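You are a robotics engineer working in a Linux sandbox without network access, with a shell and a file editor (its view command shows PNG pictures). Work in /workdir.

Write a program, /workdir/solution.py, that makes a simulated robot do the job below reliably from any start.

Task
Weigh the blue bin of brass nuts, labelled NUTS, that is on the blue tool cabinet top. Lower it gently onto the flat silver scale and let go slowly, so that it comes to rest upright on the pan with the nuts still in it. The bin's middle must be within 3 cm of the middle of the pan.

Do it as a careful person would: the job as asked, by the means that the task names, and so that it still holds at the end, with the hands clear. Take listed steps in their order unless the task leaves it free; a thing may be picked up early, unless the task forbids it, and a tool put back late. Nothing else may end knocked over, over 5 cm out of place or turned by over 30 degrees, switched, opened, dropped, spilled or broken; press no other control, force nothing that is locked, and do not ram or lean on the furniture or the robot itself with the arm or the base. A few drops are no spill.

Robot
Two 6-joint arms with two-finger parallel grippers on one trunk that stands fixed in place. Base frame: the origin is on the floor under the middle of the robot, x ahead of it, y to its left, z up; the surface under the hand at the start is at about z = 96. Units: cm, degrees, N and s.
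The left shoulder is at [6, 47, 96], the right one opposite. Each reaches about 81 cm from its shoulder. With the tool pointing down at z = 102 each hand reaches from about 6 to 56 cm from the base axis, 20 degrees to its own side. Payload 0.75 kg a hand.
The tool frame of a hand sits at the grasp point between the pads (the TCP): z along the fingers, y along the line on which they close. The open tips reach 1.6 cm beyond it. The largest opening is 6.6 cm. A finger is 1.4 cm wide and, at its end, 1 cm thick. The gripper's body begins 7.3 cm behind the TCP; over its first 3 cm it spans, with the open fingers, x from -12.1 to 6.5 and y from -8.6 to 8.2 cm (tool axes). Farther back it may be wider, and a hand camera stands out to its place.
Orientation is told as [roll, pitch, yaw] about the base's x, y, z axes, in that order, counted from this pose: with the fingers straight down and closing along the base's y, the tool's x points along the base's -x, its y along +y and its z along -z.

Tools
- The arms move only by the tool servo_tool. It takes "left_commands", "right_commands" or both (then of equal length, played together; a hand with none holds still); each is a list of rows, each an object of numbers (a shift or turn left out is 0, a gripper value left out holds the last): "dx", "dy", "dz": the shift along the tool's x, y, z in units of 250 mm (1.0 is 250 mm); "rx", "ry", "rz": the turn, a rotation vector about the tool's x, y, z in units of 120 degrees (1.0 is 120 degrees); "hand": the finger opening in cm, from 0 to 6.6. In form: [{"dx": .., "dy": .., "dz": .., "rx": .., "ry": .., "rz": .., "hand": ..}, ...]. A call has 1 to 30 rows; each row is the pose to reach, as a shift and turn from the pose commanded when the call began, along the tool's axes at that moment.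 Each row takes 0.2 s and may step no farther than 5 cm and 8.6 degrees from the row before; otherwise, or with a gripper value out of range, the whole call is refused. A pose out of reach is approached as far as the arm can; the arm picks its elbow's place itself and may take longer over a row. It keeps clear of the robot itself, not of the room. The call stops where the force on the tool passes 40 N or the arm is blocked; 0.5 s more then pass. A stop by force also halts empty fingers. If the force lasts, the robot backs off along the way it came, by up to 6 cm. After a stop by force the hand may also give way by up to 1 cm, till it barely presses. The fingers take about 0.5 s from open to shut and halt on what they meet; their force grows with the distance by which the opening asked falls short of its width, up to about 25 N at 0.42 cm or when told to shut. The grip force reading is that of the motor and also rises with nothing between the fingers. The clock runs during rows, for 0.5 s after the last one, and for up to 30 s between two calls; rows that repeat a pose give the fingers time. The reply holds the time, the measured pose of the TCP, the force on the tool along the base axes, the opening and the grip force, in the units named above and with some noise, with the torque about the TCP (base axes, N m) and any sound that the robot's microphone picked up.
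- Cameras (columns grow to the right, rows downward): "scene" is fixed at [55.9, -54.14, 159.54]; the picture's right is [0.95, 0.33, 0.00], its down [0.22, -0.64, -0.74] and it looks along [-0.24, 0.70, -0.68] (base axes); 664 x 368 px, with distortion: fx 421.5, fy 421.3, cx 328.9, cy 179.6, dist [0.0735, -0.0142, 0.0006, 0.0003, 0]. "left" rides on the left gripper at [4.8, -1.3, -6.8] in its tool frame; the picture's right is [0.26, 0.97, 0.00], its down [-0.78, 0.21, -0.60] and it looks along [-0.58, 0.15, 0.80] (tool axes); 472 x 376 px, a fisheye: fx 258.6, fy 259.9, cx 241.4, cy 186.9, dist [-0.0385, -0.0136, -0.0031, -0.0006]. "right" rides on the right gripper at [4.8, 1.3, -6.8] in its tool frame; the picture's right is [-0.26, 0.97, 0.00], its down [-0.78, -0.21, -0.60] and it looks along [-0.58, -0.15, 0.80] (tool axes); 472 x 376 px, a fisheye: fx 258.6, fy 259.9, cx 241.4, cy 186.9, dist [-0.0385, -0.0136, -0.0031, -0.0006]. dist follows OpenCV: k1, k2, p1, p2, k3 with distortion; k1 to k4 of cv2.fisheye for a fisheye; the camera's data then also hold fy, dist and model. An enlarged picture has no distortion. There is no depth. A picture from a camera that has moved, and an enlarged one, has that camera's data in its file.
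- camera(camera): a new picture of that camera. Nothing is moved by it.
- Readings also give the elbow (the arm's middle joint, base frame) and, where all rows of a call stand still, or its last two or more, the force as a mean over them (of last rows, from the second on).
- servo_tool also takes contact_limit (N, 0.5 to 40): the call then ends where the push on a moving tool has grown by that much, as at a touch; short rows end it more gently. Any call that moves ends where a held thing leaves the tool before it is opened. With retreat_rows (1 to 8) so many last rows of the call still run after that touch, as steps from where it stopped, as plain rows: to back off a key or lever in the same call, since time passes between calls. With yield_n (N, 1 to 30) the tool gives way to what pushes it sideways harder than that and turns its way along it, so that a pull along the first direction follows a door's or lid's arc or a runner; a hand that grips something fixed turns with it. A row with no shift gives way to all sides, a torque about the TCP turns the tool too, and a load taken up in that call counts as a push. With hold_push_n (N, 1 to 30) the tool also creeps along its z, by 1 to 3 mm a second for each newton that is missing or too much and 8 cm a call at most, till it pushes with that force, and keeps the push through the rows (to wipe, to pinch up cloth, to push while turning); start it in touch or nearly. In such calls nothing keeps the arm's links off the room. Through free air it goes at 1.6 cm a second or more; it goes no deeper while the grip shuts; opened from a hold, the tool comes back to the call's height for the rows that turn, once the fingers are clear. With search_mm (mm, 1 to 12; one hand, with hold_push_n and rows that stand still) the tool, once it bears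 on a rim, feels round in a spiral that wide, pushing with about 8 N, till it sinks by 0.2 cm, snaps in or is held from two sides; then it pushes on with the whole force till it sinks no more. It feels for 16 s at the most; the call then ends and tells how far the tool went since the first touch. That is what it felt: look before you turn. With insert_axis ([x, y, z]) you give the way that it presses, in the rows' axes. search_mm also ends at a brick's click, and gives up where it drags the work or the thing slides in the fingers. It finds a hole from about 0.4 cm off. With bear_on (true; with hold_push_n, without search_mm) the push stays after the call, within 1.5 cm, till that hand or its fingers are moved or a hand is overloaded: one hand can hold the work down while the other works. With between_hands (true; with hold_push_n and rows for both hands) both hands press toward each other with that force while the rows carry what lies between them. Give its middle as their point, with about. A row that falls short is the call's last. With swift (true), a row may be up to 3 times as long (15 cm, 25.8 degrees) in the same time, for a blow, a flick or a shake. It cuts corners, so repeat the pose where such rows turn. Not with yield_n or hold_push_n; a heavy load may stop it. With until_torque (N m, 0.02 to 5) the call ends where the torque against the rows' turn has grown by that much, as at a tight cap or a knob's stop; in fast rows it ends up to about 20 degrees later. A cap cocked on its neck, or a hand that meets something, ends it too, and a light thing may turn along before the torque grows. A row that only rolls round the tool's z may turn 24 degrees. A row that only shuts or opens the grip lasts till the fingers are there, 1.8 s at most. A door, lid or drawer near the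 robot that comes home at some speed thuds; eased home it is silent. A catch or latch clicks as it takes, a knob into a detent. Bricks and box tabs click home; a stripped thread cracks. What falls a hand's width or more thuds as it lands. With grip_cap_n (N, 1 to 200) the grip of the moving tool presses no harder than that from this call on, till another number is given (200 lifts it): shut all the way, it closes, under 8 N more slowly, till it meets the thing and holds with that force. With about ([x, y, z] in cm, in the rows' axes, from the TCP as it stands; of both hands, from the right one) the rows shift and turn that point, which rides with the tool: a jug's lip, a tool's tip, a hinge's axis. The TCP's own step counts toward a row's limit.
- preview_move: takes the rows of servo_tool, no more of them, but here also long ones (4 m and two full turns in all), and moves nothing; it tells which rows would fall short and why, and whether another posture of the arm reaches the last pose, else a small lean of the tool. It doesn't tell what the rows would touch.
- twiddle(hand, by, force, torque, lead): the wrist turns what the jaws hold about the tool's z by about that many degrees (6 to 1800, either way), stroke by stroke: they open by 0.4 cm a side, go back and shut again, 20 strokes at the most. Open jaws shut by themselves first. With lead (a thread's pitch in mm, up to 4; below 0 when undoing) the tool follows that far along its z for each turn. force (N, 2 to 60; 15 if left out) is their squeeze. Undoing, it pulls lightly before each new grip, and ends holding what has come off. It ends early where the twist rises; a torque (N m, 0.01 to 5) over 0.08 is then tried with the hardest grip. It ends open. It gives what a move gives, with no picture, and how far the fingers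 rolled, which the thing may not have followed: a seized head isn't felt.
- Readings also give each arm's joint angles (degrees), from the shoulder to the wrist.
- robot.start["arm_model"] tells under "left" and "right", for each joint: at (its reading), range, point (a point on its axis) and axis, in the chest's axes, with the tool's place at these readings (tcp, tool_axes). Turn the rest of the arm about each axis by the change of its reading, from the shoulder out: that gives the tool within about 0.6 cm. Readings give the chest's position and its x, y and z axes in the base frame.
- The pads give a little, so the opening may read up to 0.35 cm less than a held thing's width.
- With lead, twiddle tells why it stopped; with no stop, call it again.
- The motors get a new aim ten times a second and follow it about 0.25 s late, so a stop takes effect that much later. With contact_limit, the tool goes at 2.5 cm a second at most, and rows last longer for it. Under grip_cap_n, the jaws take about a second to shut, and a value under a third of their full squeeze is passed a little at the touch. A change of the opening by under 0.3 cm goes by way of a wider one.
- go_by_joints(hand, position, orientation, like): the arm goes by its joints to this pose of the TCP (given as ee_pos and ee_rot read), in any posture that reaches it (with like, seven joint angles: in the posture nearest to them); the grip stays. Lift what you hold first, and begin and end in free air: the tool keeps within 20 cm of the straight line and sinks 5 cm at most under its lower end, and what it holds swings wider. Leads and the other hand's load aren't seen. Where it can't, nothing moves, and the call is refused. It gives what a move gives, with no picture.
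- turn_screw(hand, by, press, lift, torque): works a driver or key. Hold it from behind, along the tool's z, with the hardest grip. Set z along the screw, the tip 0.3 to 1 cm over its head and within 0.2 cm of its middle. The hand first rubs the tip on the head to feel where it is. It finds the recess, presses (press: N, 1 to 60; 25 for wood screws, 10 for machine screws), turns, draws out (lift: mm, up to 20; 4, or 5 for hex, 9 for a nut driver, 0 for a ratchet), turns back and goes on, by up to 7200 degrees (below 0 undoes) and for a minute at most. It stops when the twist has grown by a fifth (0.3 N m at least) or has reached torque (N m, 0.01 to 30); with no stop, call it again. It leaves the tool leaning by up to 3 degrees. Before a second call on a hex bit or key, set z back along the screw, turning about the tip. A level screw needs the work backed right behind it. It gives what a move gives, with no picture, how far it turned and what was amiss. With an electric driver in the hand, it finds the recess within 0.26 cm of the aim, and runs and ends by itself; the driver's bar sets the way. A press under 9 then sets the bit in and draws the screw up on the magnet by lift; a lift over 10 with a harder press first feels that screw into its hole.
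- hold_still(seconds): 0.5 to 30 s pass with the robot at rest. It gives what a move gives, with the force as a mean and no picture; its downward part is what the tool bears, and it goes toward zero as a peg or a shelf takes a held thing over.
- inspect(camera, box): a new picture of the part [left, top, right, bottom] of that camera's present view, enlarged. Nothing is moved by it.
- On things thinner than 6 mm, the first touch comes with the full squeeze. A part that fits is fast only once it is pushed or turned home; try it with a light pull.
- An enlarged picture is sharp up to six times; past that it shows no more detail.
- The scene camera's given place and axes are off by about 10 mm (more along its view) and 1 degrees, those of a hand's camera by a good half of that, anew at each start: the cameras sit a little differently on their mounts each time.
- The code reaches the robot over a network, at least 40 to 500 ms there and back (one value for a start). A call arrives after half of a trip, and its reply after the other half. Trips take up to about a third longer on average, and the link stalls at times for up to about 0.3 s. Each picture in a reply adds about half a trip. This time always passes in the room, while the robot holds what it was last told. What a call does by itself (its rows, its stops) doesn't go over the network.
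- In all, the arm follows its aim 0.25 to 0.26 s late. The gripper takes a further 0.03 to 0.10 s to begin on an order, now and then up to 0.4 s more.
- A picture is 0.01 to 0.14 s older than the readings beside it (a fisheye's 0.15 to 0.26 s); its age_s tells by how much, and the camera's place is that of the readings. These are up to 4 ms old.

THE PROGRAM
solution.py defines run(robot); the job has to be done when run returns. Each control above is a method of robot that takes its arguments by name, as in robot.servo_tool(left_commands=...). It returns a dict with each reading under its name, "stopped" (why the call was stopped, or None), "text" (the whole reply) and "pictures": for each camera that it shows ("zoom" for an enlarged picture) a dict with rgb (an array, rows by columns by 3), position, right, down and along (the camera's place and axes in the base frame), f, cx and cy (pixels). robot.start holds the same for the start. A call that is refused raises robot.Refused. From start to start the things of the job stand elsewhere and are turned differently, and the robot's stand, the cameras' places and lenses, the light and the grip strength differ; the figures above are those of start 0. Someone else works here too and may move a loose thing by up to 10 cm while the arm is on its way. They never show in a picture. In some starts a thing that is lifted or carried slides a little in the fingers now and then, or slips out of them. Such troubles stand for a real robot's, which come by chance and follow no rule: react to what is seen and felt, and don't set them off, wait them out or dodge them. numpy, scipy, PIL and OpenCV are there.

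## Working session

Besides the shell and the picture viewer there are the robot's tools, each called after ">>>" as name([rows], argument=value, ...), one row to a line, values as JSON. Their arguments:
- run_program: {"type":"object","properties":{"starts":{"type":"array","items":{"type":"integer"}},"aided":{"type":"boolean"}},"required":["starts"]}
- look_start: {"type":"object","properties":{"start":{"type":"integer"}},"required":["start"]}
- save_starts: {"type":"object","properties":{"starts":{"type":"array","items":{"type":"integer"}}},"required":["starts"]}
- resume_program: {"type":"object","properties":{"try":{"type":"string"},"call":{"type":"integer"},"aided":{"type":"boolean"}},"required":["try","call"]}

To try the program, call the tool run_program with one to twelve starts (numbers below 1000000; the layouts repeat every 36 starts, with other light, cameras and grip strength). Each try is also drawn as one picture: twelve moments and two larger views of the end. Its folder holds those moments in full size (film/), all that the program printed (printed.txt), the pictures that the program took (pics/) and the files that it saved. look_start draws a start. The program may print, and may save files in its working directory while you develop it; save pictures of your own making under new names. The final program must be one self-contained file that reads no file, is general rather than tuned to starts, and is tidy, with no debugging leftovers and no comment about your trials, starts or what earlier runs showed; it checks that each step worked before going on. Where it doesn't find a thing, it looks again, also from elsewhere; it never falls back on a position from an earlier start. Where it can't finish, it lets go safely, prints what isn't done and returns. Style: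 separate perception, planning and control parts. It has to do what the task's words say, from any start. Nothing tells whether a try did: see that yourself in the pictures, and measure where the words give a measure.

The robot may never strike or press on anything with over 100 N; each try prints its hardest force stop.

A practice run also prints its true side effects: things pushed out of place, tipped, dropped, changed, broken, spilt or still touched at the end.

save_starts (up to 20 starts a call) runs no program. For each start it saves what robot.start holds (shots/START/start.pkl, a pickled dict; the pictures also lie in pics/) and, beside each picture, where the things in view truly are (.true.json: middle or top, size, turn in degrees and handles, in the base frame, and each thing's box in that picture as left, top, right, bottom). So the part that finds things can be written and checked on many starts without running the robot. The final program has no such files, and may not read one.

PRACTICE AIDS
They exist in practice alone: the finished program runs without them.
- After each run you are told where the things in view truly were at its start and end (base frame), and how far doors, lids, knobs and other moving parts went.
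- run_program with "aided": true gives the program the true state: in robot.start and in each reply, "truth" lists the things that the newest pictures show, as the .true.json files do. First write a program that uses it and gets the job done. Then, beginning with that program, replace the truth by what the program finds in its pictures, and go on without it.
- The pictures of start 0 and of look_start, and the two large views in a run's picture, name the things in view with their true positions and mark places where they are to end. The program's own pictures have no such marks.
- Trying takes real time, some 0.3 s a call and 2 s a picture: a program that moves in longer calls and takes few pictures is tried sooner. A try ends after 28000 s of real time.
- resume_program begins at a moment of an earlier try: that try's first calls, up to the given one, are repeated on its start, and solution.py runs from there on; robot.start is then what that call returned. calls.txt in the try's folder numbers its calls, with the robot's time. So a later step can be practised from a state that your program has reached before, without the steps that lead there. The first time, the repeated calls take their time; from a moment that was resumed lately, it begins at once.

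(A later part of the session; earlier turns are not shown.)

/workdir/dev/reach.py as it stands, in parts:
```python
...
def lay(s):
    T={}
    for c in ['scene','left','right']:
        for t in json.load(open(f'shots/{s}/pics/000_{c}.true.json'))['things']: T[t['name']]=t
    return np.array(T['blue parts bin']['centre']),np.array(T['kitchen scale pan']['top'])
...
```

```bash
cd /workdir && cat src/20_perception.py
```

```text
# -------------------------------------------------------------- perception

class Lens:
    """Maps points in a camera's frame to its pixels."""

    def __init__(self, picture):
        self.focal = np.array([picture["f"], picture.get("fy", picture["f"])])
        self.centre = np.array([picture["cx"], picture["cy"]])
        self.size = np.array(picture["rgb"].shape[1::-1])
        self.fisheye = picture.get("model") == "fisheye"
        self.dist = np.asarray(picture.get("dist", np.zeros(5)))

    def pixels(self, points):
        """Pixel coordinates, and whether each falls on the picture."""
        k = self.dist
        depth = np.maximum(points[..., 2], 1e-3)
        x, y = (np.clip(points[..., i] / depth, -3, 3) for i in (0, 1))
        r2 = x * x + y * y
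        if self.fisheye:
            angle = np.arctan(np.sqrt(r2))
            gain = angle * np.polyval([*k[::-1], 1], angle ** 2) / (np.sqrt(r2) + 1e-9)
            x, y, field = x * gain, y * gain, 2.2
        else:
            gain = np.polyval([k[4], k[1], k[0], 1], r2)
            x, y = (x * gain + 2 * k[2] * x * y + k[3] * (r2 + 2 * x * x),
                    y * gain + 2 * k[3] * x * y + k[2] * (r2 + 2 * y * y))
            field = 2.5
        pixels = np.stack([x, y], axis=-1) * self.focal + self.centre
        inside = ((pixels >= 1) & (pixels <= self.size - 2)).all(axis=-1)
        return pixels, inside & (r2 < field)


def camera_pose(picture):
    axes = np.array([picture["right"], picture["down"], picture["along"]]).T
    return make_pose(picture["position"], Rotation.from_matrix(axes).as_matrix())


class View:
    """A picture as colour layers, with the camera's pose as given and as corrected."""

    def __init__(self, camera, picture, correction=np.eye(4)):
        self.camera, self.lens = camera, Lens(picture)
        self.given = camera_pose(picture)
        self.pose = correction @ self.given
        rgb = cv2.GaussianBlur(picture["rgb"].astype(np.float32), (0, 0), 0.7)
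        red, green, blue = np.moveaxis(rgb, -1, 0)
        self.layers = {
            "blue": (blue - np.maximum(red, green) - np.maximum(green - red, 0)) / (blue + 15),
            "bright": np.log(rgb.mean(axis=-1) + 20),
            "brass": (np.minimum(red, green) - blue) / (red + 15),
        }

    @property
    def correction(self):
        return self.pose @ inverse(self.given)

    def sample(self, layer, points):
        """The layer where base-frame points appear, NaN outside the picture."""
        pixels, inside = self.lens.pixels(transform(inverse(self.pose), points))
        values = ndimage.map_coordinates(self.layers[layer], [pixels[..., 1], pixels[..., 0]],
                                         order=1, mode="nearest")
        return np.where(inside, values, np.nan)


class Prism:
    """An upright convex shape that is told from its surroundings by one colour layer."""

    layer, least_step = None, None

    def __init__(self, top, bottom, normals):
        self.top, self.bottom, self.normals = top, bottom, normals
        self.middle = (top.mean(axis=0) + bottom.mean(axis=0)) / 2

    def outline(self, pose, eye):
        """Points of the silhouette seen from eye, and the outward direction at each."""
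        eye = transform(inverse(pose), eye)
        facing = ((eye - self.bottom) * self.normals).sum(axis=1) > 0
        points = [np.where(facing[:, None], self.bottom, self.top)]
        tangents = [np.cross([0, 0, 1], self.normals)]
        rises = np.arange(1.0, self.top[0, 2] - self.bottom[0, 2] - 1.0)[:, None] * [0, 0, 1]
        for i in np.flatnonzero(facing != np.roll(facing, 1)):
            points.append((self.bottom[i] + self.bottom[i - 1]) / 2 + rises)
            tangents.append(np.tile([0, 0, 1], (len(rises), 1)))
        points = np.concatenate(points)
        outward = unit(np.cross(np.concatenate(tangents), points - eye))
        outward *= np.sign(((points - self.middle) * outward).sum(axis=1))[:, None]
        return transform(pose, points), outward @ pose[:3, :3].T

    def edges(self, view, pose, window):
        """How far outward of each silhouette point the picture has the edge (NaN: none)."""
        eye = view.pose[:3, 3]
        points, outward = self.outline(pose, eye)
        pixel = np.linalg.norm(points - eye, axis=1).mean() / view.lens.focal[0]
        stride = max(pixel / 2, window / 25)
        count = int(np.ceil(window / stride)) + 4
        offsets = np.arange(-count, count + 1) * stride
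        lines = points[:, None] + offsets[None, :, None] * outward[:, None]
        values = view.sample(self.layer, lines)
        steps = np.nan_to_num(values[:, :-6] - values[:, 6:])
        steps *= self.plausible(view.sample("blue", lines))
        offsets = offsets[3:-3]
        best = np.argmax(steps * np.exp(-0.5 * (offsets / window) ** 2), axis=1)
        peak = steps[np.arange(len(points)), best]
        crest = np.abs(np.arange(len(offsets)) - best[:, None]) <= 4
        weights = np.maximum(steps - 0.6 * peak[:, None], 0) * crest + 1e-12
        found = (weights * offsets).sum(axis=1) / weights.sum(axis=1)
        return points, outward, np.where(peak > self.least_step, found, np.nan), pixel

    def support(self, view, pose):
        """The share of the silhouette that the picture shows where the pose puts it."""
        found = self.edges(view, pose, 0.6)[2]
        return np.mean(np.abs(found) < 0.3)


class BinShape(Prism):
    layer, least_step = "blue", 0.13

    def __init__(self):
        body, normals = rounded_rectangle(BIN_LENGTH, BIN_WIDTH, 0.8)
        rim = body + normals * [0, BIN_LIP, 0] + [0, 0, BIN_HEIGHT]
        super().__init__(rim, body, normals)
        self.rest_z = TABLE_Z
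        self.corners = grid((-1, 1), (-1, 1), (0,)) * [BIN_LENGTH / 2, BIN_WIDTH / 2, 0]
        self.probes = grid(np.linspace(-11, 11, 4), np.linspace(-6.5, 6.5, 3), (0.8, 8.2))

    def plausible(self, blue):
        return (blue[:, :-6] > 0.25) & (blue[:, 6:] < 0.45)

    def likeness(self, view, probes):
        return np.nan_to_num(np.clip((view.sample("blue", probes) - 0.25) / 0.2, 0, 1)).mean(-1)


class ScaleShape(Prism):
    layer, least_step = "bright", 0.1

    def __init__(self):
        plate, normals = rounded_rectangle(SCALE_LENGTH, SCALE_WIDTH, 2.0)
        plate += PLATE_MIDDLE
        super().__init__(plate, plate - [0, 0, 0.3], normals)
        self.rest_z = TABLE_Z + SCALE_HEIGHT
        self.probes = np.concatenate([(plate + side * normals)[::3] for side in (-1.1, 1.1)])

    def plausible(self, blue):
        return (blue[:, :-6] < 0.3) & (blue[:, 6:] < 0.3)

    def likeness(self, view, probes):
        inner, outer = np.split(view.sample("bright", probes), 2, axis=-1)
        contrast = np.clip((inner - outer) / 0.3, -0.5, 1)
        return np.nan_to_num(contrast * (outer < np.log(125))).mean(-1)


BIN, SCALE = BinShape(), ScaleShape()


class Thing:
    """A shape at an estimated pose."""

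    def __init__(self, shape, pose):
        self.shape, self.pose = shape, pose

    def support(self, views):
        return sum(self.shape.support(view, self.pose) for view in views)


def search(shape, views, xs, ys):
    """The level pose on the cabinet top that looks most like the shape, and how much."""
    places = grid(xs, ys, (shape.rest_z,))
    best = (-np.inf, None)
    for yaw in range(-90, 90, 10):
        turned = spin("z", yaw)
        probes = places[:, None] + transform(turned, shape.probes)
        scores = sum(shape.likeness(view, probes) for view in views)
        if scores.max() > best[0]:
            best = (scores.max(), make_pose(places[scores.argmax()]) @ turned)
    return best[1], best[0]


def align(view, things):
    """Turns a hand camera's pose until the things lie roughly where its picture shows them."""
    eye, swing = view.pose[:3, 3], np.arange(-9, 9.1, 1.0)
    turns = grid(swing, swing, swing[1::2]) @ view.pose[:3, :3].T
    matrices = Rotation.from_rotvec(turns, degrees=True).as_matrix()
    scores = -0.001 * (turns ** 2).sum(axis=1)
    for thing in things:
        rays = transform(thing.pose, thing.shape.probes) - eye
        scores += thing.shape.likeness(view, eye + rays @ matrices)
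    view.pose = advance(view.pose, np.concatenate([np.zeros(3), turns[scores.argmax()]]))


def fit(things, views, priors, windows=(2.5, 1.8, 1.2, 0.8, 0.5, 0.4)):
    """Moves things and cameras until the silhouettes lie on the edges in the pictures.

    priors maps each thing or view that may move to its expected pose and the spread
    of that (three shifts, three turns).
    """
    slots = {item: slice(6 * k, 6 * k + 6) for k, item in enumerate(priors)}
    for window in np.repeat(windows, 3):
        matrix, vector = np.zeros((6 * len(slots),) * 2), np.zeros(6 * len(slots))
        for item, (expected, spread) in priors.items():
            weights = np.asarray(spread, dtype=float) ** -2
            matrix[slots[item], slots[item]] += np.diag(weights)
            vector[slots[item]] += weights * difference(expected, item.pose)
        for thing, view in itertools.product(things, views):
            points, outward, found, pixel = thing.shape.edges(view, thing.pose, window)
            rows = np.zeros((len(points), len(vector)))
            for item, sign in ((thing, 1), (view, -1)):
                if item in slots:
                    lever = np.radians(np.cross(points - item.pose[:3, 3], outward))
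                    rows[:, slots[item]] = sign * np.hstack([outward, lever])
            trust = np.nan_to_num(1 / (1 + (3 * found / window) ** 2) ** 2)
            weights = trust / (0.15 ** 2 + pixel ** 2)
            matrix += rows.T @ (weights[:, None] * rows)
            vector += rows.T @ (weights * np.nan_to_num(found))
        step = np.linalg.solve(matrix, vector)
        for item, slot in slots.items():
            item.pose = advance(item.pose, step[slot])


def button_contrast(pose, views):
    """How much darker than the plate round it the tare button's place looks."""
    ring = np.array([[np.cos(a), np.sin(a), 0] for a in np.radians(range(0, 360, 30))])
    spots = transform(pose, BUTTON + np.array([0.55 * ring, 1.5 * ring]))
    levels = [np.median(view.sample("bright", spots), axis=1) for view in views]
    return np.nansum([plate - button for button, plate in levels])


def facing_button(pose, views):
    """Of the two poses that fit the scale's outline, the one that also fits its button."""
    turned = pose @ shift(*(2 * PLATE_MIDDLE)) @ spin("z", 180)
    return max((pose, turned), key=lambda option: button_contrast(option, views))
```

```bash
cd /workdir && cat dev/base.py dev/reach.py dev/t_search.py dev/m.py dev/mont.py; cat solution.py | sed -n '1,400p' | tail -n 120
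```

```text
import pickle
import cv2
import numpy as np
from scipy.spatial.transform import Rotation as Rot
DOWN = np.diag([-1.0, 1.0, -1.0])
def unit(v): return np.asarray(v,float)/np.linalg.norm(v)
def rot_of(rpy): return Rot.from_euler('xyz', rpy, degrees=True).as_matrix() @ DOWN
def rpy_of(R): return Rot.from_matrix(R @ DOWN).as_euler('xyz', degrees=True)
def turn(axis, deg): return Rot.from_rotvec(unit(axis)*np.radians(deg)).as_matrix()
def project(pic, P):
    R=np.array([pic['right'],pic['down'],pic['along']])
    q=(np.atleast_2d(P)-pic['position'])@R.T
    d=pic.get('dist'); m=pic.get('model')
    if m=='fisheye':
        r=np.hypot(q[:,0],q[:,1])+1e-9; t=np.arctan2(r,q[:,2]); t2=t*t
        s=t*(1+t2*(d[0]+t2*(d[1]+t2*(d[2]+t2*d[3]))))/r
        x,y=q[:,0]*s,q[:,1]*s
    else:
        x,y=q[:,0]/q[:,2],q[:,1]/q[:,2]
        if d is not None:
            r2=x*x+y*y; k=1+r2*(d[0]+r2*(d[1]+r2*d[4]))
            x,y=x*k+2*d[2]*x*y+d[3]*(r2+2*x*x), y*k+d[2]*(r2+2*y*y)+2*d[3]*x*y
    return np.stack([pic['f']*x+pic['cx'],pic.get('fy',pic['f'])*y+pic['cy']],1)
def thing(r,name):
    for t in r['truth']:
        if t['name']==name: return t
def zoom(robot,c,half,cam='scene',pic=None):
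    pic=pic or robot.start['pictures'][cam]
    P=np.array(c)+np.array([[i,j,k] for i in(-1,1) for j in(-1,1) for k in(-1,1)])*np.array(half)
    uv=project(pic,P); h,w=pic['rgb'].shape[:2]
    b=[int(max(uv[:,0].min(),0)),int(max(uv[:,1].min(),0)),int(min(uv[:,0].max(),w)),int(min(uv[:,1].max(),h))]
    r=robot.inspect(camera=cam,box=b)
    return r,b
class Arm:
    def __init__(s,robot,side):
        s.robot,s.side=robot,side; s.r=robot.start; s.p,s.R=s.pose()
    def pose(s,r=None):
        r=r or s.r
        return np.array(r[s.side+'_ee_pos']),rot_of(r[s.side+'_ee_rot'])
    def move(s,p,R=None,hand=None,step=2.5,deg=6,hold=1,**kw):
        R=s.R if R is None else R; p=np.array(p,float)
        rv=Rot.from_matrix(s.R.T@R).as_rotvec()
        n=max(1,int(np.ceil(max(np.linalg.norm(p-s.p)/step,np.degrees(np.linalg.norm(rv))/deg))))
        way=[(s.p+(p-s.p)*k/n,s.R@Rot.from_rotvec(rv*k/n).as_matrix()) for k in range(1,n+1)]+[(p,R)]*hold
        for i in range(0,len(way),30):
            rows=[]
            for q,Q in way[i:i+30]:
                d=s.R.T@(q-s.p)/25; w=Rot.from_matrix(s.R.T@Q).as_rotvec(degrees=True)/120
                row=dict(zip(('dx','dy','dz','rx','ry','rz'),map(float,[*d,*w])))
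                if hand is not None: row['hand']=hand
                rows.append(row)
            s.r=s.robot.servo_tool(**{s.side+'_commands':rows},**kw)
            s.p,s.R=q,Q
            if s.r['stopped']: print('STOP',s.r['stopped']); break
        return s.r
    def show(s,tag):
        r=s.r;k=s.side
        print(tag,'t',r['time'],'cmd',s.p.round(2),rpy_of(s.R).round(1),'meas',r[k+'_ee_pos'],r[k+'_ee_rot'],'F',r.get(k+'_mean force',r[k+'_force']),'T',r[k+'_ft_torque'],'w',r[k+'_width'],r[k+'_finger_force'],'q',r[k+'_joint angles'])
        b=thing(r,'blue parts bin') if 'truth' in r else None
        if b: print('    bin',b['centre'],b['yaw'],b['tilt'],b['foot_top_z'])
        ex=[l for l in r['text'].split('\n') if not l.startswith(('left','right','chest','time'))]
        if ex: print('    ',ex)
import json,pickle,sys
import numpy as np
sys.path.insert(0,'dev')
from base import *
def lay(s):
    T={}
    for c in ['scene','left','right']:
        for t in json.load(open(f'shots/{s}/pics/000_{c}.true.json'))['things']: T[t['name']]=t
    return np.array(T['blue parts bin']['centre']),np.array(T['kitchen scale pan']['top'])
def wrist(c,yaw,z0,wall,phi,lean,off=0):
    Rz=turn([0,0,1],yaw)
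    if wall=='L': g=np.array([-1.2-off,7.1,0]);n=np.array([0,1,0]);w=np.array([-1,0,0])
    if wall=='R': g=np.array([-1.2-off,-7.1,0]);n=np.array([0,-1,0]);w=np.array([-1,0,0])
    if wall=='N': g=np.array([-11.6,0,0]);n=np.array([-1,0,0]);w=np.array([0,1,0])
    up=np.array([0,0,1])*np.cos(np.radians(lean))+n*np.sin(np.radians(lean))
    b=up*np.cos(np.radians(phi))+w*np.sin(np.radians(phi))
    return np.array([c[0],c[1],z0+6.8])+Rz@(g+20*b)
if __name__=='__main__':
  for s in range(36):
    b,p=lay(s)
    out=[]
    for arm,sh in (('l',np.array([6,47,96])),('r',np.array([6,-47,96]))):
        for wall in 'LRN':
            best=None
            for phi in sorted(range(-75,76,1),key=abs):
                if wall!='N' and phi<0: continue
                d=max(np.linalg.norm(wrist(b,0,97,wall,phi,0)-sh),np.linalg.norm(wrist(b,0,99.5,wall,phi,4)-sh),np.linalg.norm(wrist(p+[.4,1.5,0],-14,99.3,wall,phi,4)-sh),np.linalg.norm(wrist(p+[.4,1.5,0],-14,97.8,wall,phi,0)-sh))
                if d<59.5: best=phi;break
            if best is not None: out.append(f'{arm}{wall}:{best}')
    print(s,b[:2],p[:2],out)
import pickle,sys,time
sys.path.insert(0,'dev')
exec(open('src/10_head.py').read()+open('src/20_perception.py').read())
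from reach import lay
for s in range(36):
    st=pickle.load(open(f'shots/{s}/start.pkl','rb'))
    b,pan=lay(s); t=time.time()
    v=View('scene',st['pictures']['scene'])
    xs,ys=np.arange(28,72,1.5),np.arange(-85,85,1.5)
    pb,sb=search(BIN,[v],xs,ys); ps,ss=search(SCALE,[v],xs,ys); t1=time.time()-t
    B,S=Thing(BIN,pb),Thing(SCALE,ps)
    fit([B,S],[v],{B:(pb,[5,5,.02,.1,.1,10]),S:(ps,[5,5,.02,.1,.1,10]),v:(v.given,[.6,.6,.6,.7,.7,.7])})
    S.pose=facing_button(S.pose,[v])
    rel=transform(inverse(S.pose),B.pose[:3,3])[:2]-(b-pan)[:2]
    print(s,'%.2f %.2f'%(sb,ss),(B.pose[:2,3]-b[:2]).round(1),round(yaw_of(B.pose),1),(S.pose[:2,3]-pan[:2]).round(1),round(yaw_of(S.pose),1),'rel',rel.round(2),'sup %.2f %.2f'%(B.support([v]),S.support([v])),'btn %.2f'%button_contrast(S.pose,[v]),'t %.1f %.1f'%(t1,time.time()-t-t1))
import sys,os
sys.path.insert(0,os.path.dirname(__file__))
import numpy as np
from PIL import Image
from mont import mont
cols=int(sys.argv[1]); fs=sys.argv[2:]
mont([np.array(Image.open(f).convert('RGB')) for f in fs],cols,'/workdir/dev/m.png',[os.path.basename(f) for f in fs])
import pickle,sys
import numpy as np
from PIL import Image, ImageDraw
def mont(ims,cols,path,labels=None):
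    w=max(i.shape[1] for i in ims);h=max(i.shape[0] for i in ims)
    rows=(len(ims)+cols-1)//cols
    M=Image.new('RGB',(w*cols,h*rows))
    d=ImageDraw.Draw(M)
    for k,i in enumerate(ims):
        M.paste(Image.fromarray(i),((k%cols)*w,(k//cols)*h))
        if labels: d.text(((k%cols)*w+3,(k//cols)*h+3),str(labels[k]),fill=(255,255,0))
    M.save(path)
if __name__=='__main__':
    for b in range(3):
        ss=list(range(b*12,b*12+12))
        mont([pickle.load(open(f'shots/{s}/start.pkl','rb'))['pictures']['scene']['rgb'] for s in ss],3,f'dev/scene{b}.png',ss)
import pickle
import cv2
import numpy as np
from scipy.spatial.transform import Rotation as Rot
DOWN = np.diag([-1.0, 1.0, -1.0])
def unit(v): return np.asarray(v,float)/np.linalg.norm(v)
def rot_of(rpy): return Rot.from_euler('xyz', rpy, degrees=True).as_matrix() @ DOWN
def rpy_of(R): return Rot.from_matrix(R @ DOWN).as_euler('xyz', degrees=True)
def turn(axis, deg): return Rot.from_rotvec(unit(axis)*np.radians(deg)).as_matrix()
def project(pic, P):
    R=np.array([pic['right'],pic['down'],pic['along']])
    q=(np.atleast_2d(P)-pic['position'])@R.T
    d=pic.get('dist'); m=pic.get('model')
    if m=='fisheye':
        r=np.hypot(q[:,0],q[:,1])+1e-9; t=np.arctan2(r,q[:,2]); t2=t*t
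        s=t*(1+t2*(d[0]+t2*(d[1]+t2*(d[2]+t2*d[3]))))/r
        x,y=q[:,0]*s,q[:,1]*s
    else:
        x,y=q[:,0]/q[:,2],q[:,1]/q[:,2]
        if d is not None:
            r2=x*x+y*y; k=1+r2*(d[0]+r2*(d[1]+r2*d[4]))
            x,y=x*k+2*d[2]*x*y+d[3]*(r2+2*x*x), y*k+d[2]*(r2+2*y*y)+2*d[3]*x*y
    return np.stack([pic['f']*x+pic['cx'],pic.get('fy',pic['f'])*y+pic['cy']],1)
def thing(r,name):
    for t in r['truth']:
        if t['name']==name: return t
def zoom(robot,c,half,cam='scene',pic=None):
    pic=pic or robot.start['pictures'][cam]
    P=np.array(c)+np.array([[i,j,k] for i in(-1,1) for j in(-1,1) for k in(-1,1)])*np.array(half)
    uv=project(pic,P); h,w=pic['rgb'].shape[:2]
    b=[int(max(uv[:,0].min(),0)),int(max(uv[:,1].min(),0)),int(min(uv[:,0].max(),w)),int(min(uv[:,1].max(),h))]
    r=robot.inspect(camera=cam,box=b)
    return r,b
class Arm:
    def __init__(s,robot,side):
        s.robot,s.side=robot,side; s.r=robot.start; s.p,s.R=s.pose()
    def pose(s,r=None):
        r=r or s.r
        return np.array(r[s.side+'_ee_pos']),rot_of(r[s.side+'_ee_rot'])
    def move(s,p,R=None,hand=None,step=2.5,deg=6,hold=1,**kw):
        R=s.R if R is None else R; p=np.array(p,float)
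        rv=Rot.from_matrix(s.R.T@R).as_rotvec()
        n=max(1,int(np.ceil(max(np.linalg.norm(p-s.p)/step,np.degrees(np.linalg.norm(rv))/deg))))
        way=[(s.p+(p-s.p)*k/n,s.R@Rot.from_rotvec(rv*k/n).as_matrix()) for k in range(1,n+1)]+[(p,R)]*hold
        for i in range(0,len(way),30):
            rows=[]
            for q,Q in way[i:i+30]:
                d=s.R.T@(q-s.p)/25; w=Rot.from_matrix(s.R.T@Q).as_rotvec(degrees=True)/120
                row=dict(zip(('dx','dy','dz','rx','ry','rz'),map(float,[*d,*w])))
                if hand is not None: row['hand']=hand
                rows.append(row)
            s.r=s.robot.servo_tool(**{s.side+'_commands':rows},**kw)
            s.p,s.R=q,Q
            if s.r['stopped']: print('STOP',s.r['stopped']); break
        return s.r
    def show(s,tag):
        r=s.r;k=s.side
        print(tag,'t',r['time'],'cmd',s.p.round(2),rpy_of(s.R).round(1),'meas',r[k+'_ee_pos'],r[k+'_ee_rot'],'F',r.get(k+'_mean force',r[k+'_force']),'T',r[k+'_ft_torque'],'w',r[k+'_width'],r[k+'_finger_force'],'q',r[k+'_joint angles'])
        b=thing(r,'blue parts bin') if 'truth' in r else None
        if b: print('    bin',b['centre'],b['yaw'],b['tilt'],b['foot_top_z'])
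        ex=[l for l in r['text'].split('\n') if not l.startswith(('left','right','chest','time'))]
        if ex: print('    ',ex)
def frame(yaw,phi,sg,lean=0):
    return turn([0,0,1],yaw)@turn([0,1,0],-lean)@turn([1,0,0],-sg*phi)@turn([0,0,1],-sg*90)@DOWN
def run(robot):
    a=Arm(robot,'left')
    a.move([32,30,114],frame(0,20,1),hand=6.6)
    for phi,dx,dy in ((45,-1.5,0),(45,0,0),(45,1.3,0),(30,1.3,0),(45,-1.5,2)):
        t=thing(robot.camera(camera='scene'),'blue parts bin'); b=np.array(t['centre']); y=t['yaw']+90
        R=frame(y,phi,1)
        g=np.array([b[0],b[1],104.8])+turn([0,0,1],y)@[-11.6+dx,dy,0]
        a.move(g+[0,0,4],R)
        out=[]
        for d in np.arange(0,5.6,.5):
            a.move(g-[0,0,d],step=.5)
            p,Q=a.pose(); t=thing(a.r,'blue parts bin')
            out.append(f"{d}:{104.8-p[2]:.1f}/{rpy_of(Q)[1]:.0f}/{np.linalg.norm(t['centre']-b):.1f}")
            if d==2.5: robot.camera(camera='left'); zoom(robot,g+[0,4,4],(9,7,6))
        print(phi,dx,dy,' '.join(out))
        a.move(g+[0,0,4],R,step=1)
```

```bash
cd /workdir && python3 dev/m.py 2 start0/pics/000_scene.png start0/pics/000_left.png start0/pics/000_right.png && ls runs/007_start0 runs/007_start0/pics runs/004_start22/pics && cat runs/007_start0/printed.txt | head -50; cat shots/0/pics/000_scene.true.json | head -c 3000
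```

```text
runs/004_start22/pics:
000_left.json
000_left.png
000_right.json
000_right.png
000_scene.json
000_scene.png
001_zoom.json
001_zoom.png
002_zoom.json
002_zoom.png
003_zoom.json
003_zoom.png
004_zoom.json
004_zoom.png
005_zoom.json
005_zoom.png

runs/007_start0:
calls.txt
film
film.png
pics
printed.txt
solution.py

runs/007_start0/pics:
000_left.json
000_left.png
000_right.json
000_right.png
000_scene.json
000_scene.png
002_scene.json
002_scene.png
010_scene.json
010_scene.png
(40, 'left', 1)
above 9.0 [27.68, 23.59, 111.43] [-0.1, -40.5, -89.7] w 5.0 0.0 | bin ([39.0, 18.5, 100.4], -90.0, 0, 96.0) pan [41.8, -14.4, 97.8] []
near 11.6 [27.45, 18.74, 107.04] [0.9, -40.7, -90.7] w 5.0 0.0 | bin ([39.0, 18.5, 100.4], -90.0, 0, 96.0) pan [41.8, -14.4, 97.8] []
down 13.6 [27.39, 18.72, 103.18] [0.7, -40.7, -90.5] w 5.0 0.0 | bin ([39.0, 18.5, 100.4], -90.0, 0, 96.0) pan [41.8, -14.4, 97.8] []
shut 15.7 [27.44, 18.7, 103.08] [1.7, -40.8, -91.7] w 0.32 25.0 | bin ([39.0, 18.1, 100.4], -92.0, 0, 96.0) pan [41.8, -14.4, 97.8] []
lift 18.8 [27.32, 18.66, 105.79] [5.3, -39.0, -92.9] w 0.27 25.2 | bin ([38.9, 18.5, 103.3], -90.0, 2, 98.5) pan [41.8, -14.4, 97.8] []
x 21.0 [30.61, 18.73, 106.68] [6.7, -39.8, -93.8] w 0.27 24.6 | bin ([42.3, 18.6, 104.4], -90.0, 2, 99.5) pan [41.8, -14.4, 97.8] []
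carry 23.6 [30.62, 11.83, 106.74] [6.6, -39.8, -97.3] w 0.27 25.2 | bin ([42.3, 11.0, 104.4], -94.0, 2, 99.5) pan [41.8, -14.4, 97.8] []
carry 26.1 [30.72, 4.68, 106.72] [6.7, -39.5, -100.7] w 0.27 24.9 | bin ([42.3, 3.2, 104.4], -97.0, 2, 99.5) pan [41.8, -14.4, 97.8] []
carry 28.7 [30.87, -2.54, 106.7] [6.6, -39.5, -104.2] w 0.27 24.9 | bin ([42.3, -4.7, 104.3], -101.0, 2, 99.5) pan [41.8, -14.4, 97.8] []
carry 31.3 [31.04, -9.85, 106.61] [6.7, -39.3, -107.8] w 0.27 24.8 | bin ([42.3, -12.7, 104.3], -104.0, 2, 99.3) pan [41.8, -14.4, 97.8] []
hold 37.1 [31.03, -9.92, 106.66] [6.8, -39.3, -107.9] w 0.27 25.4 | bin ([42.3, -12.8, 104.4], -104.0, 2, 99.4) pan [41.8, -14.4, 97.8] []
lower 39.7 [31.09, -10.08, 105.06] [6.6, -39.2, -107.6] w 0.27 25.6 | bin ([42.4, -12.9, 102.7], -104.0, 2, 97.8) pan [41.8, -14.4, 97.8] []
lower 41.7 [31.01, -9.96, 104.94] [3.4, -40.1, -106.1] w 0.27 25.3 | bin ([42.2, -13.0, 102.3], -105.0, 1, 97.8) pan [41.8, -14.4, 97.8] []
lower 43.3 [31.04, -10.15, 104.85] [3.4, -40.8, -106.1] w 0.27 25.0 | bin ([42.2, -13.2, 102.2], -105.0, 0, 97.8) pan [41.8, -14.4, 97.8] []
open 50.6 [31.04, -10.14, 104.87] [3.4, -40.8, -106.1] w 3.96 0.1 | bin ([42.2, -13.2, 102.2], -105.0, 0, 97.8) pan [41.8, -14.4, 97.8] []
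up 53.8 [31.06, -5.54, 110.92] [0.6, -38.8, -104.7] w 3.96 0.1 | bin ([42.2, -13.2, 102.2], -105.0, 0, 97.8) pan [41.8, -14.4, 97.8] []
{"time_s": 0.0, "things": [{"name": "blue parts bin", "centre": [39.0, 18.5, 100.4], "size": [15.0, 23.5, 8.8], "yaw": -90.0, "tilt": 0, "foot_top_z": [96.0, 104.8], "box": [298, 98, 420, 188]}, {"name": "kitchen scale pan", "top": [41.8, -14.4, 97.8], "size": [14.6, 14.0], "yaw": -90.0}, {"name": "brass thumb nut", "centre": [31.4, 16.2, 97.2], "size": [2.8, 2.8, 1.6], "yaw": -80.0, "tilt": 0, "foot_top_z": [96.4, 98.0]}, {"name": "kitchen scale tare button", "centre": [31.4, -19.9, 97.9], "handles": [[31.4, -19.9, 98.1]], "moves": "slides", "axis": [0.0, 0.0, -1.0], "now": -0.0, "shut_open": [0.0, 0.2], "box": [247, 275, 257, 285]}, {"name": "brass thumb nut", "centre": [35.0, 19.4, 97.2], "size": [2.8, 2.8, 1.6], "yaw": -85.0, "tilt": 0, "foot_top_z": [96.4, 98.0]}, {"name": "kitchen scale", "centre": [40.0, -14.4, 96.9], "size": [17.0, 22.0, 1.8], "yaw": -90.0, "tilt": 0, "foot_top_z": [96.0, 97.8], "box": [236, 220, 383, 332]}, {"name": "brass thumb nut", "centre": [39.1, 21.2, 97.2], "size": [2.8, 2.8, 1.6], "yaw": -96.0, "tilt": 0, "foot_top_z": [96.4, 98.0], "box": [356, 142, 368, 151]}, {"name": "top blue tool cabinet drawer", "centre": [38.1, -7.0, 84.1], "handles": [[22.8, -7.0, 91.2]], "moves": "slides", "axis": [-1.0, 0.0, 0.0], "now": 0.0, "shut_open": [0.0, 37.5], "box": [157, 145, 301, 372]}, {"name": "rubber stamp", "centre": [50.0, -27.4, 99.9], "size": [6.2, 3.2, 7.8], "yaw": -80.0, "tilt": 0, "foot_top_z": [96.0, 103.8], "handles": [[50.0, -27.4, 102.1]], "box": [332, 334, 356, 370]}, {"name": "paint brush", "centre": [39.0, 36.0, 90.8], "size": [22.0, 5.1, 1.7], "yaw": -10.0, "tilt": 0, "foot_top_z": [90.0, 91.7], "handles":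 [[32.7, 37.1, 90.8]]}, {"name": "seal offcut", "centre": [60.4, -11.4, 96.7], "size": [3.0, 0.8, 0.7], "yaw": -90.0, "tilt": 0, "foot_top_z": [96.4, 97.1], "box": [429, 284, 435, 295]}, {"name": "marker pen", "centre": [60.0, 18.6, 96.9], "size": [13.5, 2.0, 1.8], "yaw": -78.0, "tilt": 0, "foot_top_z": [96.0, 97.8], "box": [446, 153, 460, 200]}, {"name": "scrap tin", "centre": [62.0, -11.4, 99.0], "size": [9.0, 8.8, 6.0], "yaw": -90.0, "tilt": 0, "foot_top_z": [96.0, 102.0], "box": [416, 253, 477, 320]}, {"name": "seal offcut", "centre": [62.0, -11.4, 96.7], "size": [3.4, 0.8, 0.7], "yaw": -84.0, "tilt": 0, "foot_top_z": [96.4, 97.1], "box": [438, 286, 444, 300]}, {"name": "seal offcut", "centre": [63.6, -11.4, 96.7], "size": [3.8, 0.8, 0.7], "yaw": -78.0, "tilt": 0, "foot_top_z": [96.4, 97.1], "box": [447, 287, 454, 302]}, {"name": "ink pad", "centre": [62.0, -26.4, 96.8], "size": [11.0, 14.4, 1.6], "yaw": -90.0, "tilt": 0, "foot_top_z": [96.0, 97.6], "box": [375, 331, 483, 371]}]}
```

View /workdir/dev/m.png

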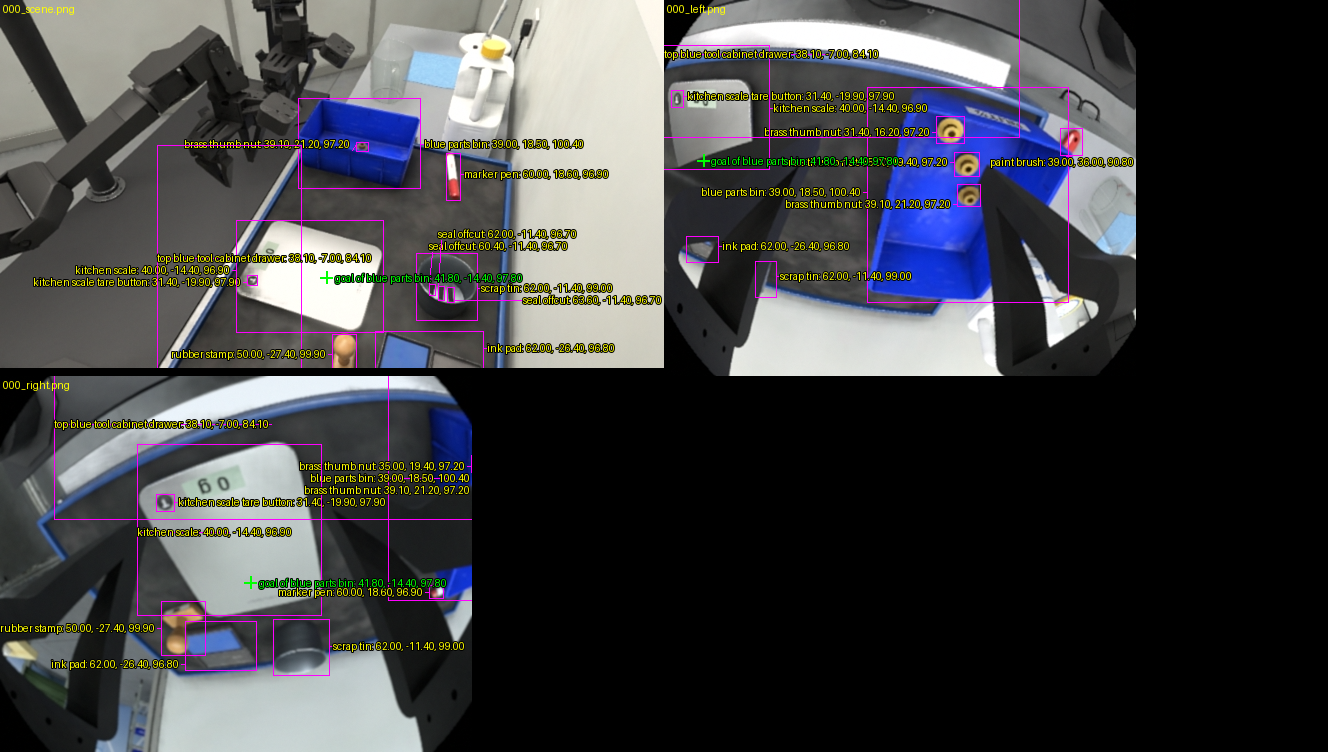

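View /workdir/dev/scene0.png

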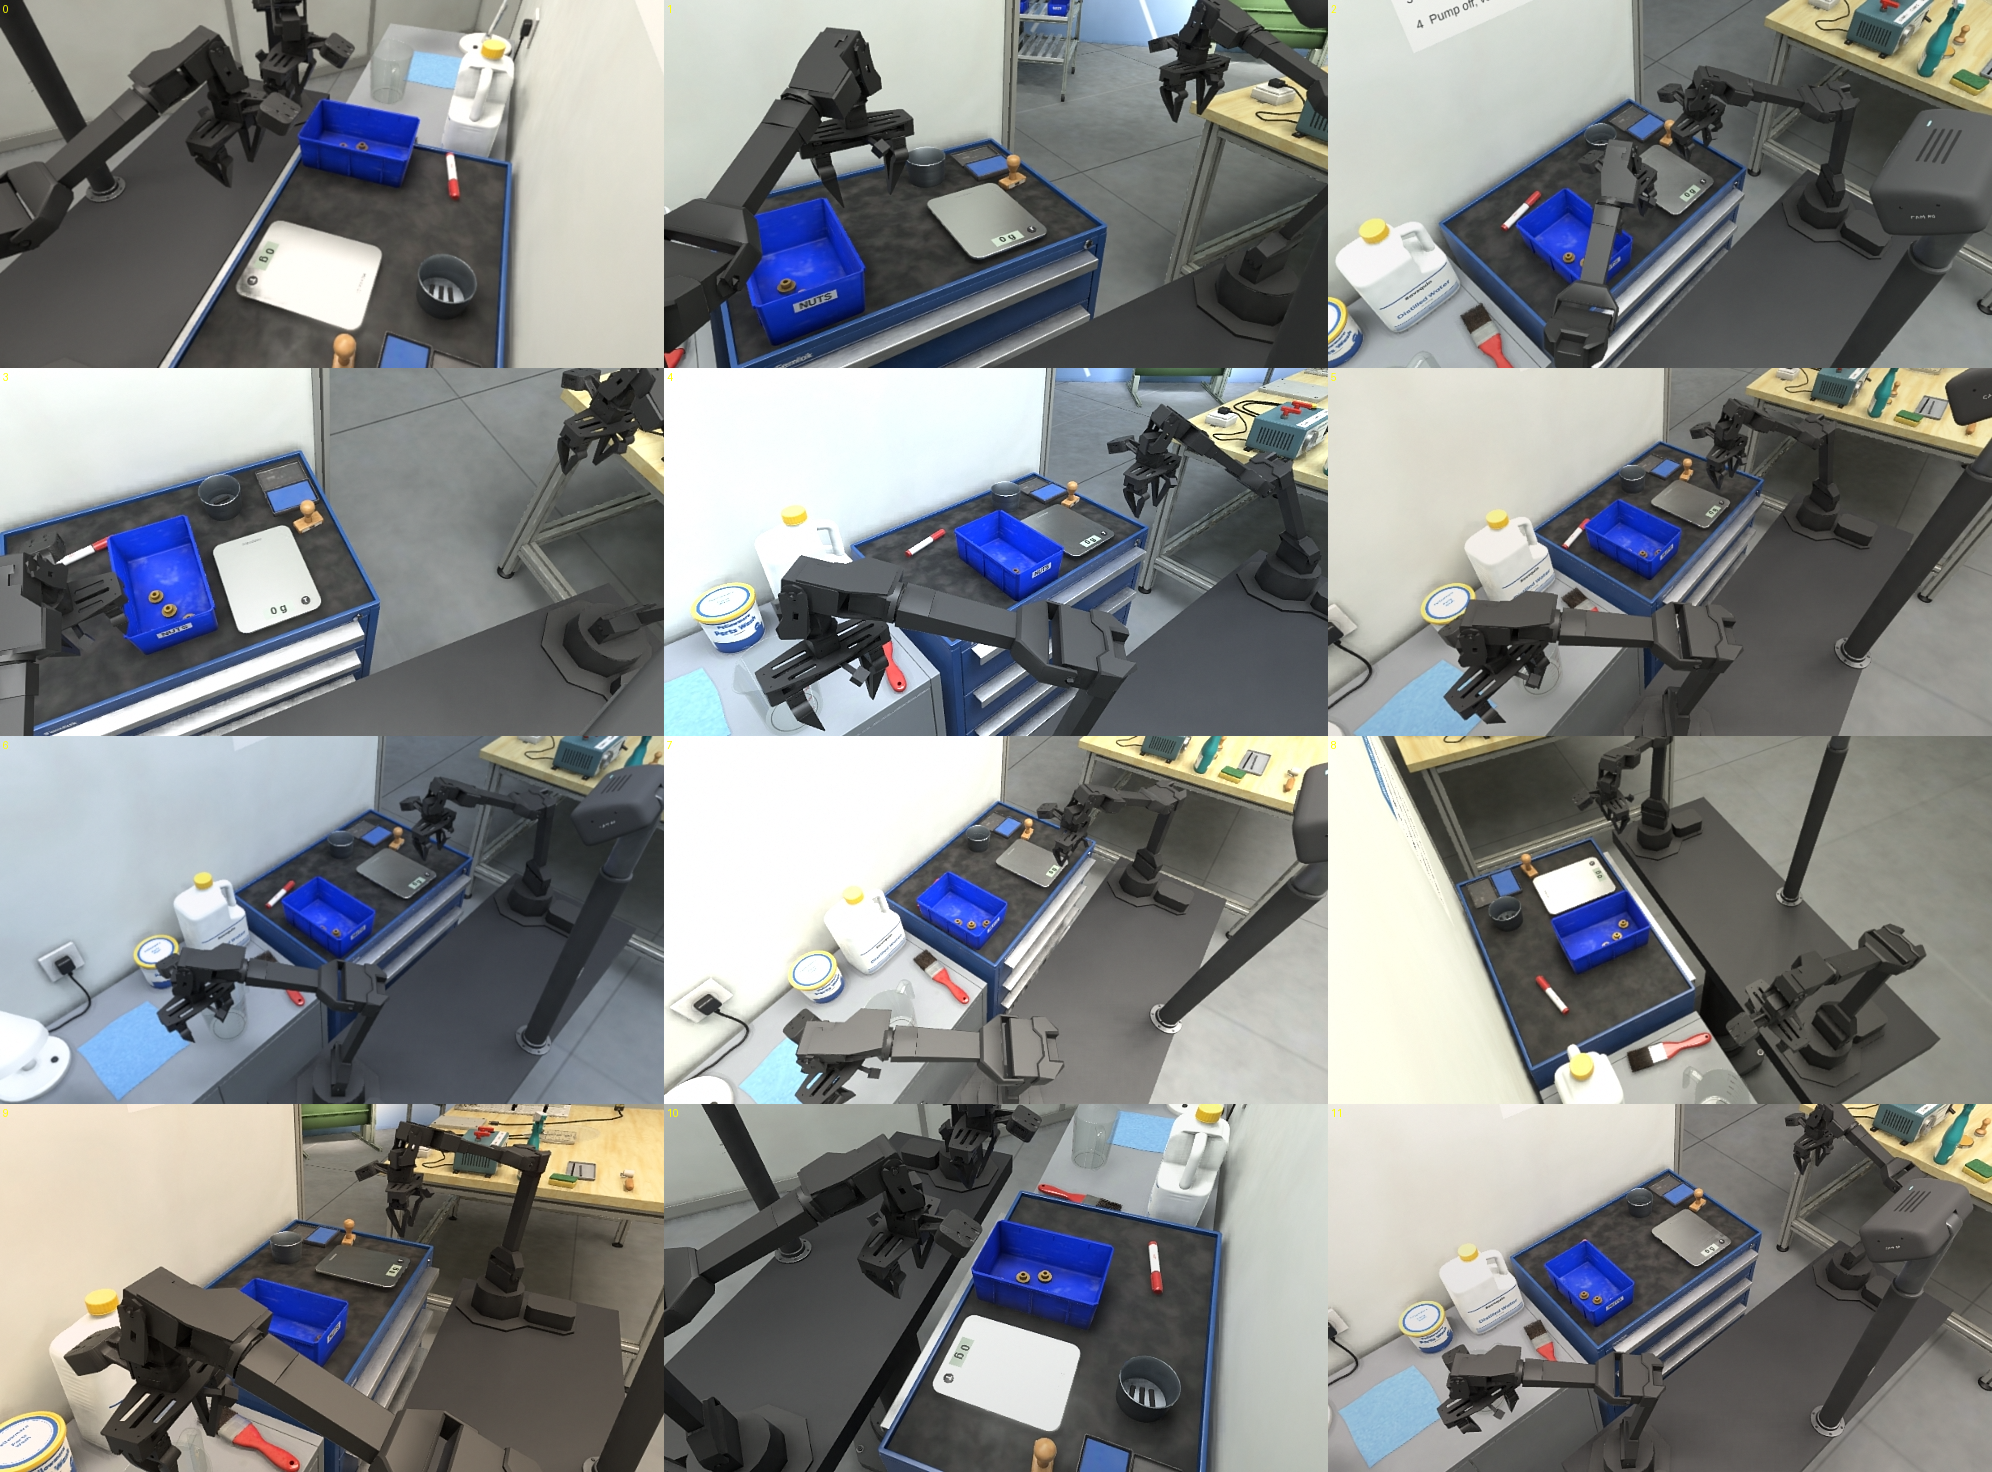

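```bash
cd /workdir && cat > dev/t_geo.py <<'E'
import pickle,sys,json
sys.path.insert(0,'dev')
import numpy as np
from reach import lay
np.set_printoptions(suppress=True,linewidth=200)
for s in range(36):
    st=pickle.load(open(f'shots/{s}/start.pkl','rb'))
    b,p=lay(s)
    print(s,b[:2],p,'cam',np.round(st['pictures']['scene']['position']),round(st['pictures']['scene']['f']),'L',np.round(st['left_ee_pos']),'R',np.round(st['right_ee_pos']),st['chest position'])
print(st.keys()); print(json.dumps(st['arm_model']['left'],default=str)[:1500])
print({k:v for k,v in st['pictures']['left'].items() if k!='rgb'})
E
python3 dev/t_geo.py
```

```text
0 [39.  18.5] [ 41.8 -14.4  97.8] cam [ 56. -54. 160.] 422 L [ 27.  10. 115.] R [ 27. -11. 115.] [-0.01, 0.0, 95.99]
1 [39.5 29.8] [41.8 -5.6 97.8] cam [-31.  36. 155.] 495 L [ 29.  20. 118.] R [ 30. -47. 116.] [-0.01, -0.01, 95.98]
2 [40.2 14.4] [ 41.8 -17.4  97.8] cam [-18.  51. 196.] 495 L [ 28.   9. 115.] R [ 31. -17. 115.] [0.02, -0.0, 96.0]
3 [43.8 32. ] [41.8 13.3 97.8] cam [-14.  19. 182.] 495 L [ 28.  42. 115.] R [ 30. -47. 116.] [0.01, 0.0, 96.01]
4 [48.8 15.7] [51.8 -7.2 97.8] cam [-14.  73. 162.] 445 L [ 24.  67. 114.] R [ 28.  -7. 115.] [-0.0, 0.02, 96.0]
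5 [42.4 13.7] [ 41.8 -13.8  97.8] cam [ -7.  73. 175.] 383 L [ 26.  65. 114.] R [ 27.  -9. 115.] [-0.0, -0.01, 96.0]
6 [39.4 15.9] [ 41.8 -16.7  97.8] cam [-33.  88. 202.] 495 L [ 26.  65. 114.] R [ 26. -13. 115.] [-0.02, 0.0, 96.0]
7 [44.6 13.2] [ 41.8 -21.4  97.8] cam [ -2.  64. 185.] 347 L [ 27.  63. 114.] R [ 26. -14. 115.] [-0.0, 0.01, 96.01]
8 [45.9 -4.6] [ 46.8 -27.9  97.8] cam [ 73.  76. 211.] 495 L [ 30.  47. 116.] R [ 30. -30. 115.] [-0.01, 0.01, 96.01]
9 [43.6  4.9] [ 41.8 -31.1  97.8] cam [  1.  74. 159.] 469 L [ 30.  47. 116.] R [ 28. -22. 115.] [0.0, 0.0, 95.98]
10 [44.8 -1. ] [ 46.8 -21.1  97.8] cam [ 58. -57. 165.] 448 L [ 28.   7. 115.] R [ 29. -21. 115.] [-0.01, 0.02, 95.99]
11 [48.6 25.9] [ 46.8 -11.7  97.8] cam [-35.  72. 212.] 495 L [ 23.  68. 114.] R [ 30. -47. 116.] [0.0, -0.0, 96.01]
12 [39.5 17.5] [ 41.8 -13.4  97.8] cam [-27.  87. 206.] 495 L [ 25.  66. 114.] R [ 28.  -8. 115.] [-0.0, 0.01, 96.0]
13 [50.1 19.8] [ 51.8 -10.1  97.8] cam [-45. 112. 224.] 495 L [ 24.  67. 114.] R [ 28.  -9. 115.] [0.01, -0.01, 96.0]
14 [42.7 38.8] [41.8  3.  97.8] cam [ 36. -62. 181.] 495 L [ 25.  34. 120.] R [ 30. -47. 116.] [0.0, -0.01, 96.01]
15 [46. 34.] [46.8 -2.  97.8] cam [ 54. -68. 173.] 400 L [ 31.  28. 115.] R [ 30. -47. 116.] [-0.0, -0.0, 96.0]
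16 [53.5 21.6] [51.8 -7.4 97.8] cam [-11.  67. 172.] 380 L [ 23.  68. 114.] R [ 29.  -6. 115.] [0.01, 0.01, 96.01]
17 [42.  27.3] [41.8 -6.4 97.8] cam [ 63. -76. 155.] 495 L [ 30.  18. 115.] R [ 30. -47. 116.] [-0.0, -0.0, 96.0]
18 [48.7  6.2] [ 46.8 -24.2  97.8] cam [ 52.  74. 170.] 439 L [ 30.  47. 116.] R [ 30. -18. 117.] [-0.0, 0.01, 96.0]
19 [40.2 25.2] [43.7 -3.  97.8] cam [ 75. -51. 195.] 495 L [ 27.  23. 115.] R [ 28.  -7. 115.] [0.0, 0.0, 95.98]
20 [46.1 19.8] [ 46.8 -12.9  97.8] cam [ -8.  63. 181.] 365 L [ 24.  67. 114.] R [ 28.  -9. 115.] [0.01, 0.02, 96.01]
21 [49.2 20. ] [46.8 -5.1 97.8] cam [ 26.  65. 153.] 495 L [ 29.  21. 115.] R [ 28.  -7. 115.] [-0.02, -0.01, 96.0]
22 [47.9 16.8] [46.8 -1.7 97.8] cam [ 66. -49. 146.] 482 L [ 29.  20. 115.] R [ 28.  -8. 115.] [-0.01, -0.0, 96.02]
23 [49.  22.2] [51.8  2.9 97.8] cam [ 90. -64. 166.] 495 L [ 21.  70. 114.] R [ 30. -47. 116.] [0.02, -0.01, 95.99]
24 [48.9 14.4] [51.8 -6.8 97.8] cam [ 58. -36. 172.] 469 L [ 31.  17. 115.] R [ 27. -10. 115.] [0.01, 0.01, 96.01]
25 [48.  19.5] [46.8 -0.7 97.8] cam [ 73. -37. 155.] 480 L [ 29.  20. 115.] R [ 28.  -9. 115.] [0.02, -0.01, 95.99]
26 [ 55.7 -46.6] [ 46.8 -63.9  97.8] cam [ 56. -76. 200.] 495 L [ 29.  55. 116.] R [ 30. -38. 115.] [-0.02, -0.0, 96.0]
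27 [44.5 31.8] [41.8 11.6 97.8] cam [ 59. -59. 178.] 414 L [ 28.  31. 115.] R [ 30. -47. 116.] [-0.0, 0.01, 96.0]
28 [48.3  6.8] [ 46.8 -23.7  97.8] cam [ 23.  61. 181.] 495 L [ 30.  47. 116.] R [ 29. -21. 115.] [-0.0, 0.0, 95.99]
29 [52.8 27.1] [51.8  3.7 97.8] cam [ 89. -60. 177.] 495 L [ 20.  70. 114.] R [ 30. -47. 116.] [0.02, -0.01, 95.99]
30 [48. 21.] [46.8 -3.6 97.8] cam [ 34.  71. 148.] 495 L [ 31.  18. 115.] R [ 28.  -7. 115.] [0.01, -0.01, 96.01]
31 [50.2 10.1] [51.8 -7.8 97.8] cam [ 72. -40. 168.] 371 L [ 25.  66. 114.] R [ 27. -10. 115.] [0.02, 0.0, 96.0]
32 [44.5  0.7] [ 41.8 -19.   97.8] cam [ 84. -81. 173.] 495 L [ 28.   7. 115.] R [ 27. -23. 115.] [0.01, -0.0, 95.99]
33 [40.7 11.6] [ 41.8 -17.6  97.8] cam [ 60. -48. 166.] 416 L [ 27.  12. 115.] R [ 26. -12. 115.] [0.01, 0.02, 96.0]
34 [44.9 12.5] [46.8 -5.9 97.8] cam [ 45. -30. 182.] 495 L [ 24.  67. 114.] R [ 27. -11. 115.] [0.01, 0.0, 96.01]
35 [47.  22.9] [46.8  5.6 97.8] cam [ -4. -86. 192.] 495 L [ 28.  22. 115.] R [ 30. -47. 116.] [0.0, -0.0, 96.01]
dict_keys(['stopped', 'text', 'time', 'left_ee_pos', 'left_ee_rot', 'left_force', 'left_ft_torque', 'left_width', 'left_finger_force', 'left_joint angles', 'left_elbow', 'right_ee_pos', 'right_ee_rot', 'right_force', 'right_ft_torque', 'right_width', 'right_finger_force', 'right_joint angles', 'right_elbow', 'chest position', 'chest axes', 'pictures', 'arm_model'])
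{"at": [48.88, -2.91, 0.0, 76.38, 0.03, 107.14, 48.79], "range": [[-175.0, 175.0], [-104.0, 70.0], [0.0, 0.0], [2.0, 178.0], [-175.0, 175.0], [-105.0, 126.0], [-175.0, 175.0]], "point": [[6.0, 47.0, -4.8], [6.0, 47.0, 0.0], [6.0, 47.0, 0.0], [8.91, 43.67, 30.26], [21.52, 29.22, 35.95], [27.82, 22.0, 38.8], [27.75, 22.08, 28.33]], "axis": [[0.0, 0.0, -1.0], [0.7533, 0.6576, 0.0], [0.0, 0.0, 0.0], [0.7533, 0.6576, 0.0], [-0.6305, 0.7222, -0.2845], [0.7534, 0.6575, -0.0004], [0.0073, -0.0077, 0.9999]], "slides": [false, false, false, false, false, false, false], "tcp": [27.68, 22.16, 18.83], "tool_axes": [[-1.0, 0.0008, 0.0065], [0.0009, 1.0, 0.0077], [-0.0065, 0.0077, -1.0]]}
{'position': array([ 22.92,  20.86, 121.66]), 'right': array([-0.2564,  0.9666,  0.0093]), 'down': array([0.7789, 0.201 , 0.5941]), 'along': array([ 0.5723,  0.1595, -0.8044]), 'f': 258.6, 'cx': 241.4, 'cy': 186.9, 'fy': 259.9, 'dist': array([-0.0385, -0.0136, -0.0031, -0.0006]), 'model': 'fisheye', 'age_s': 0.182}
```

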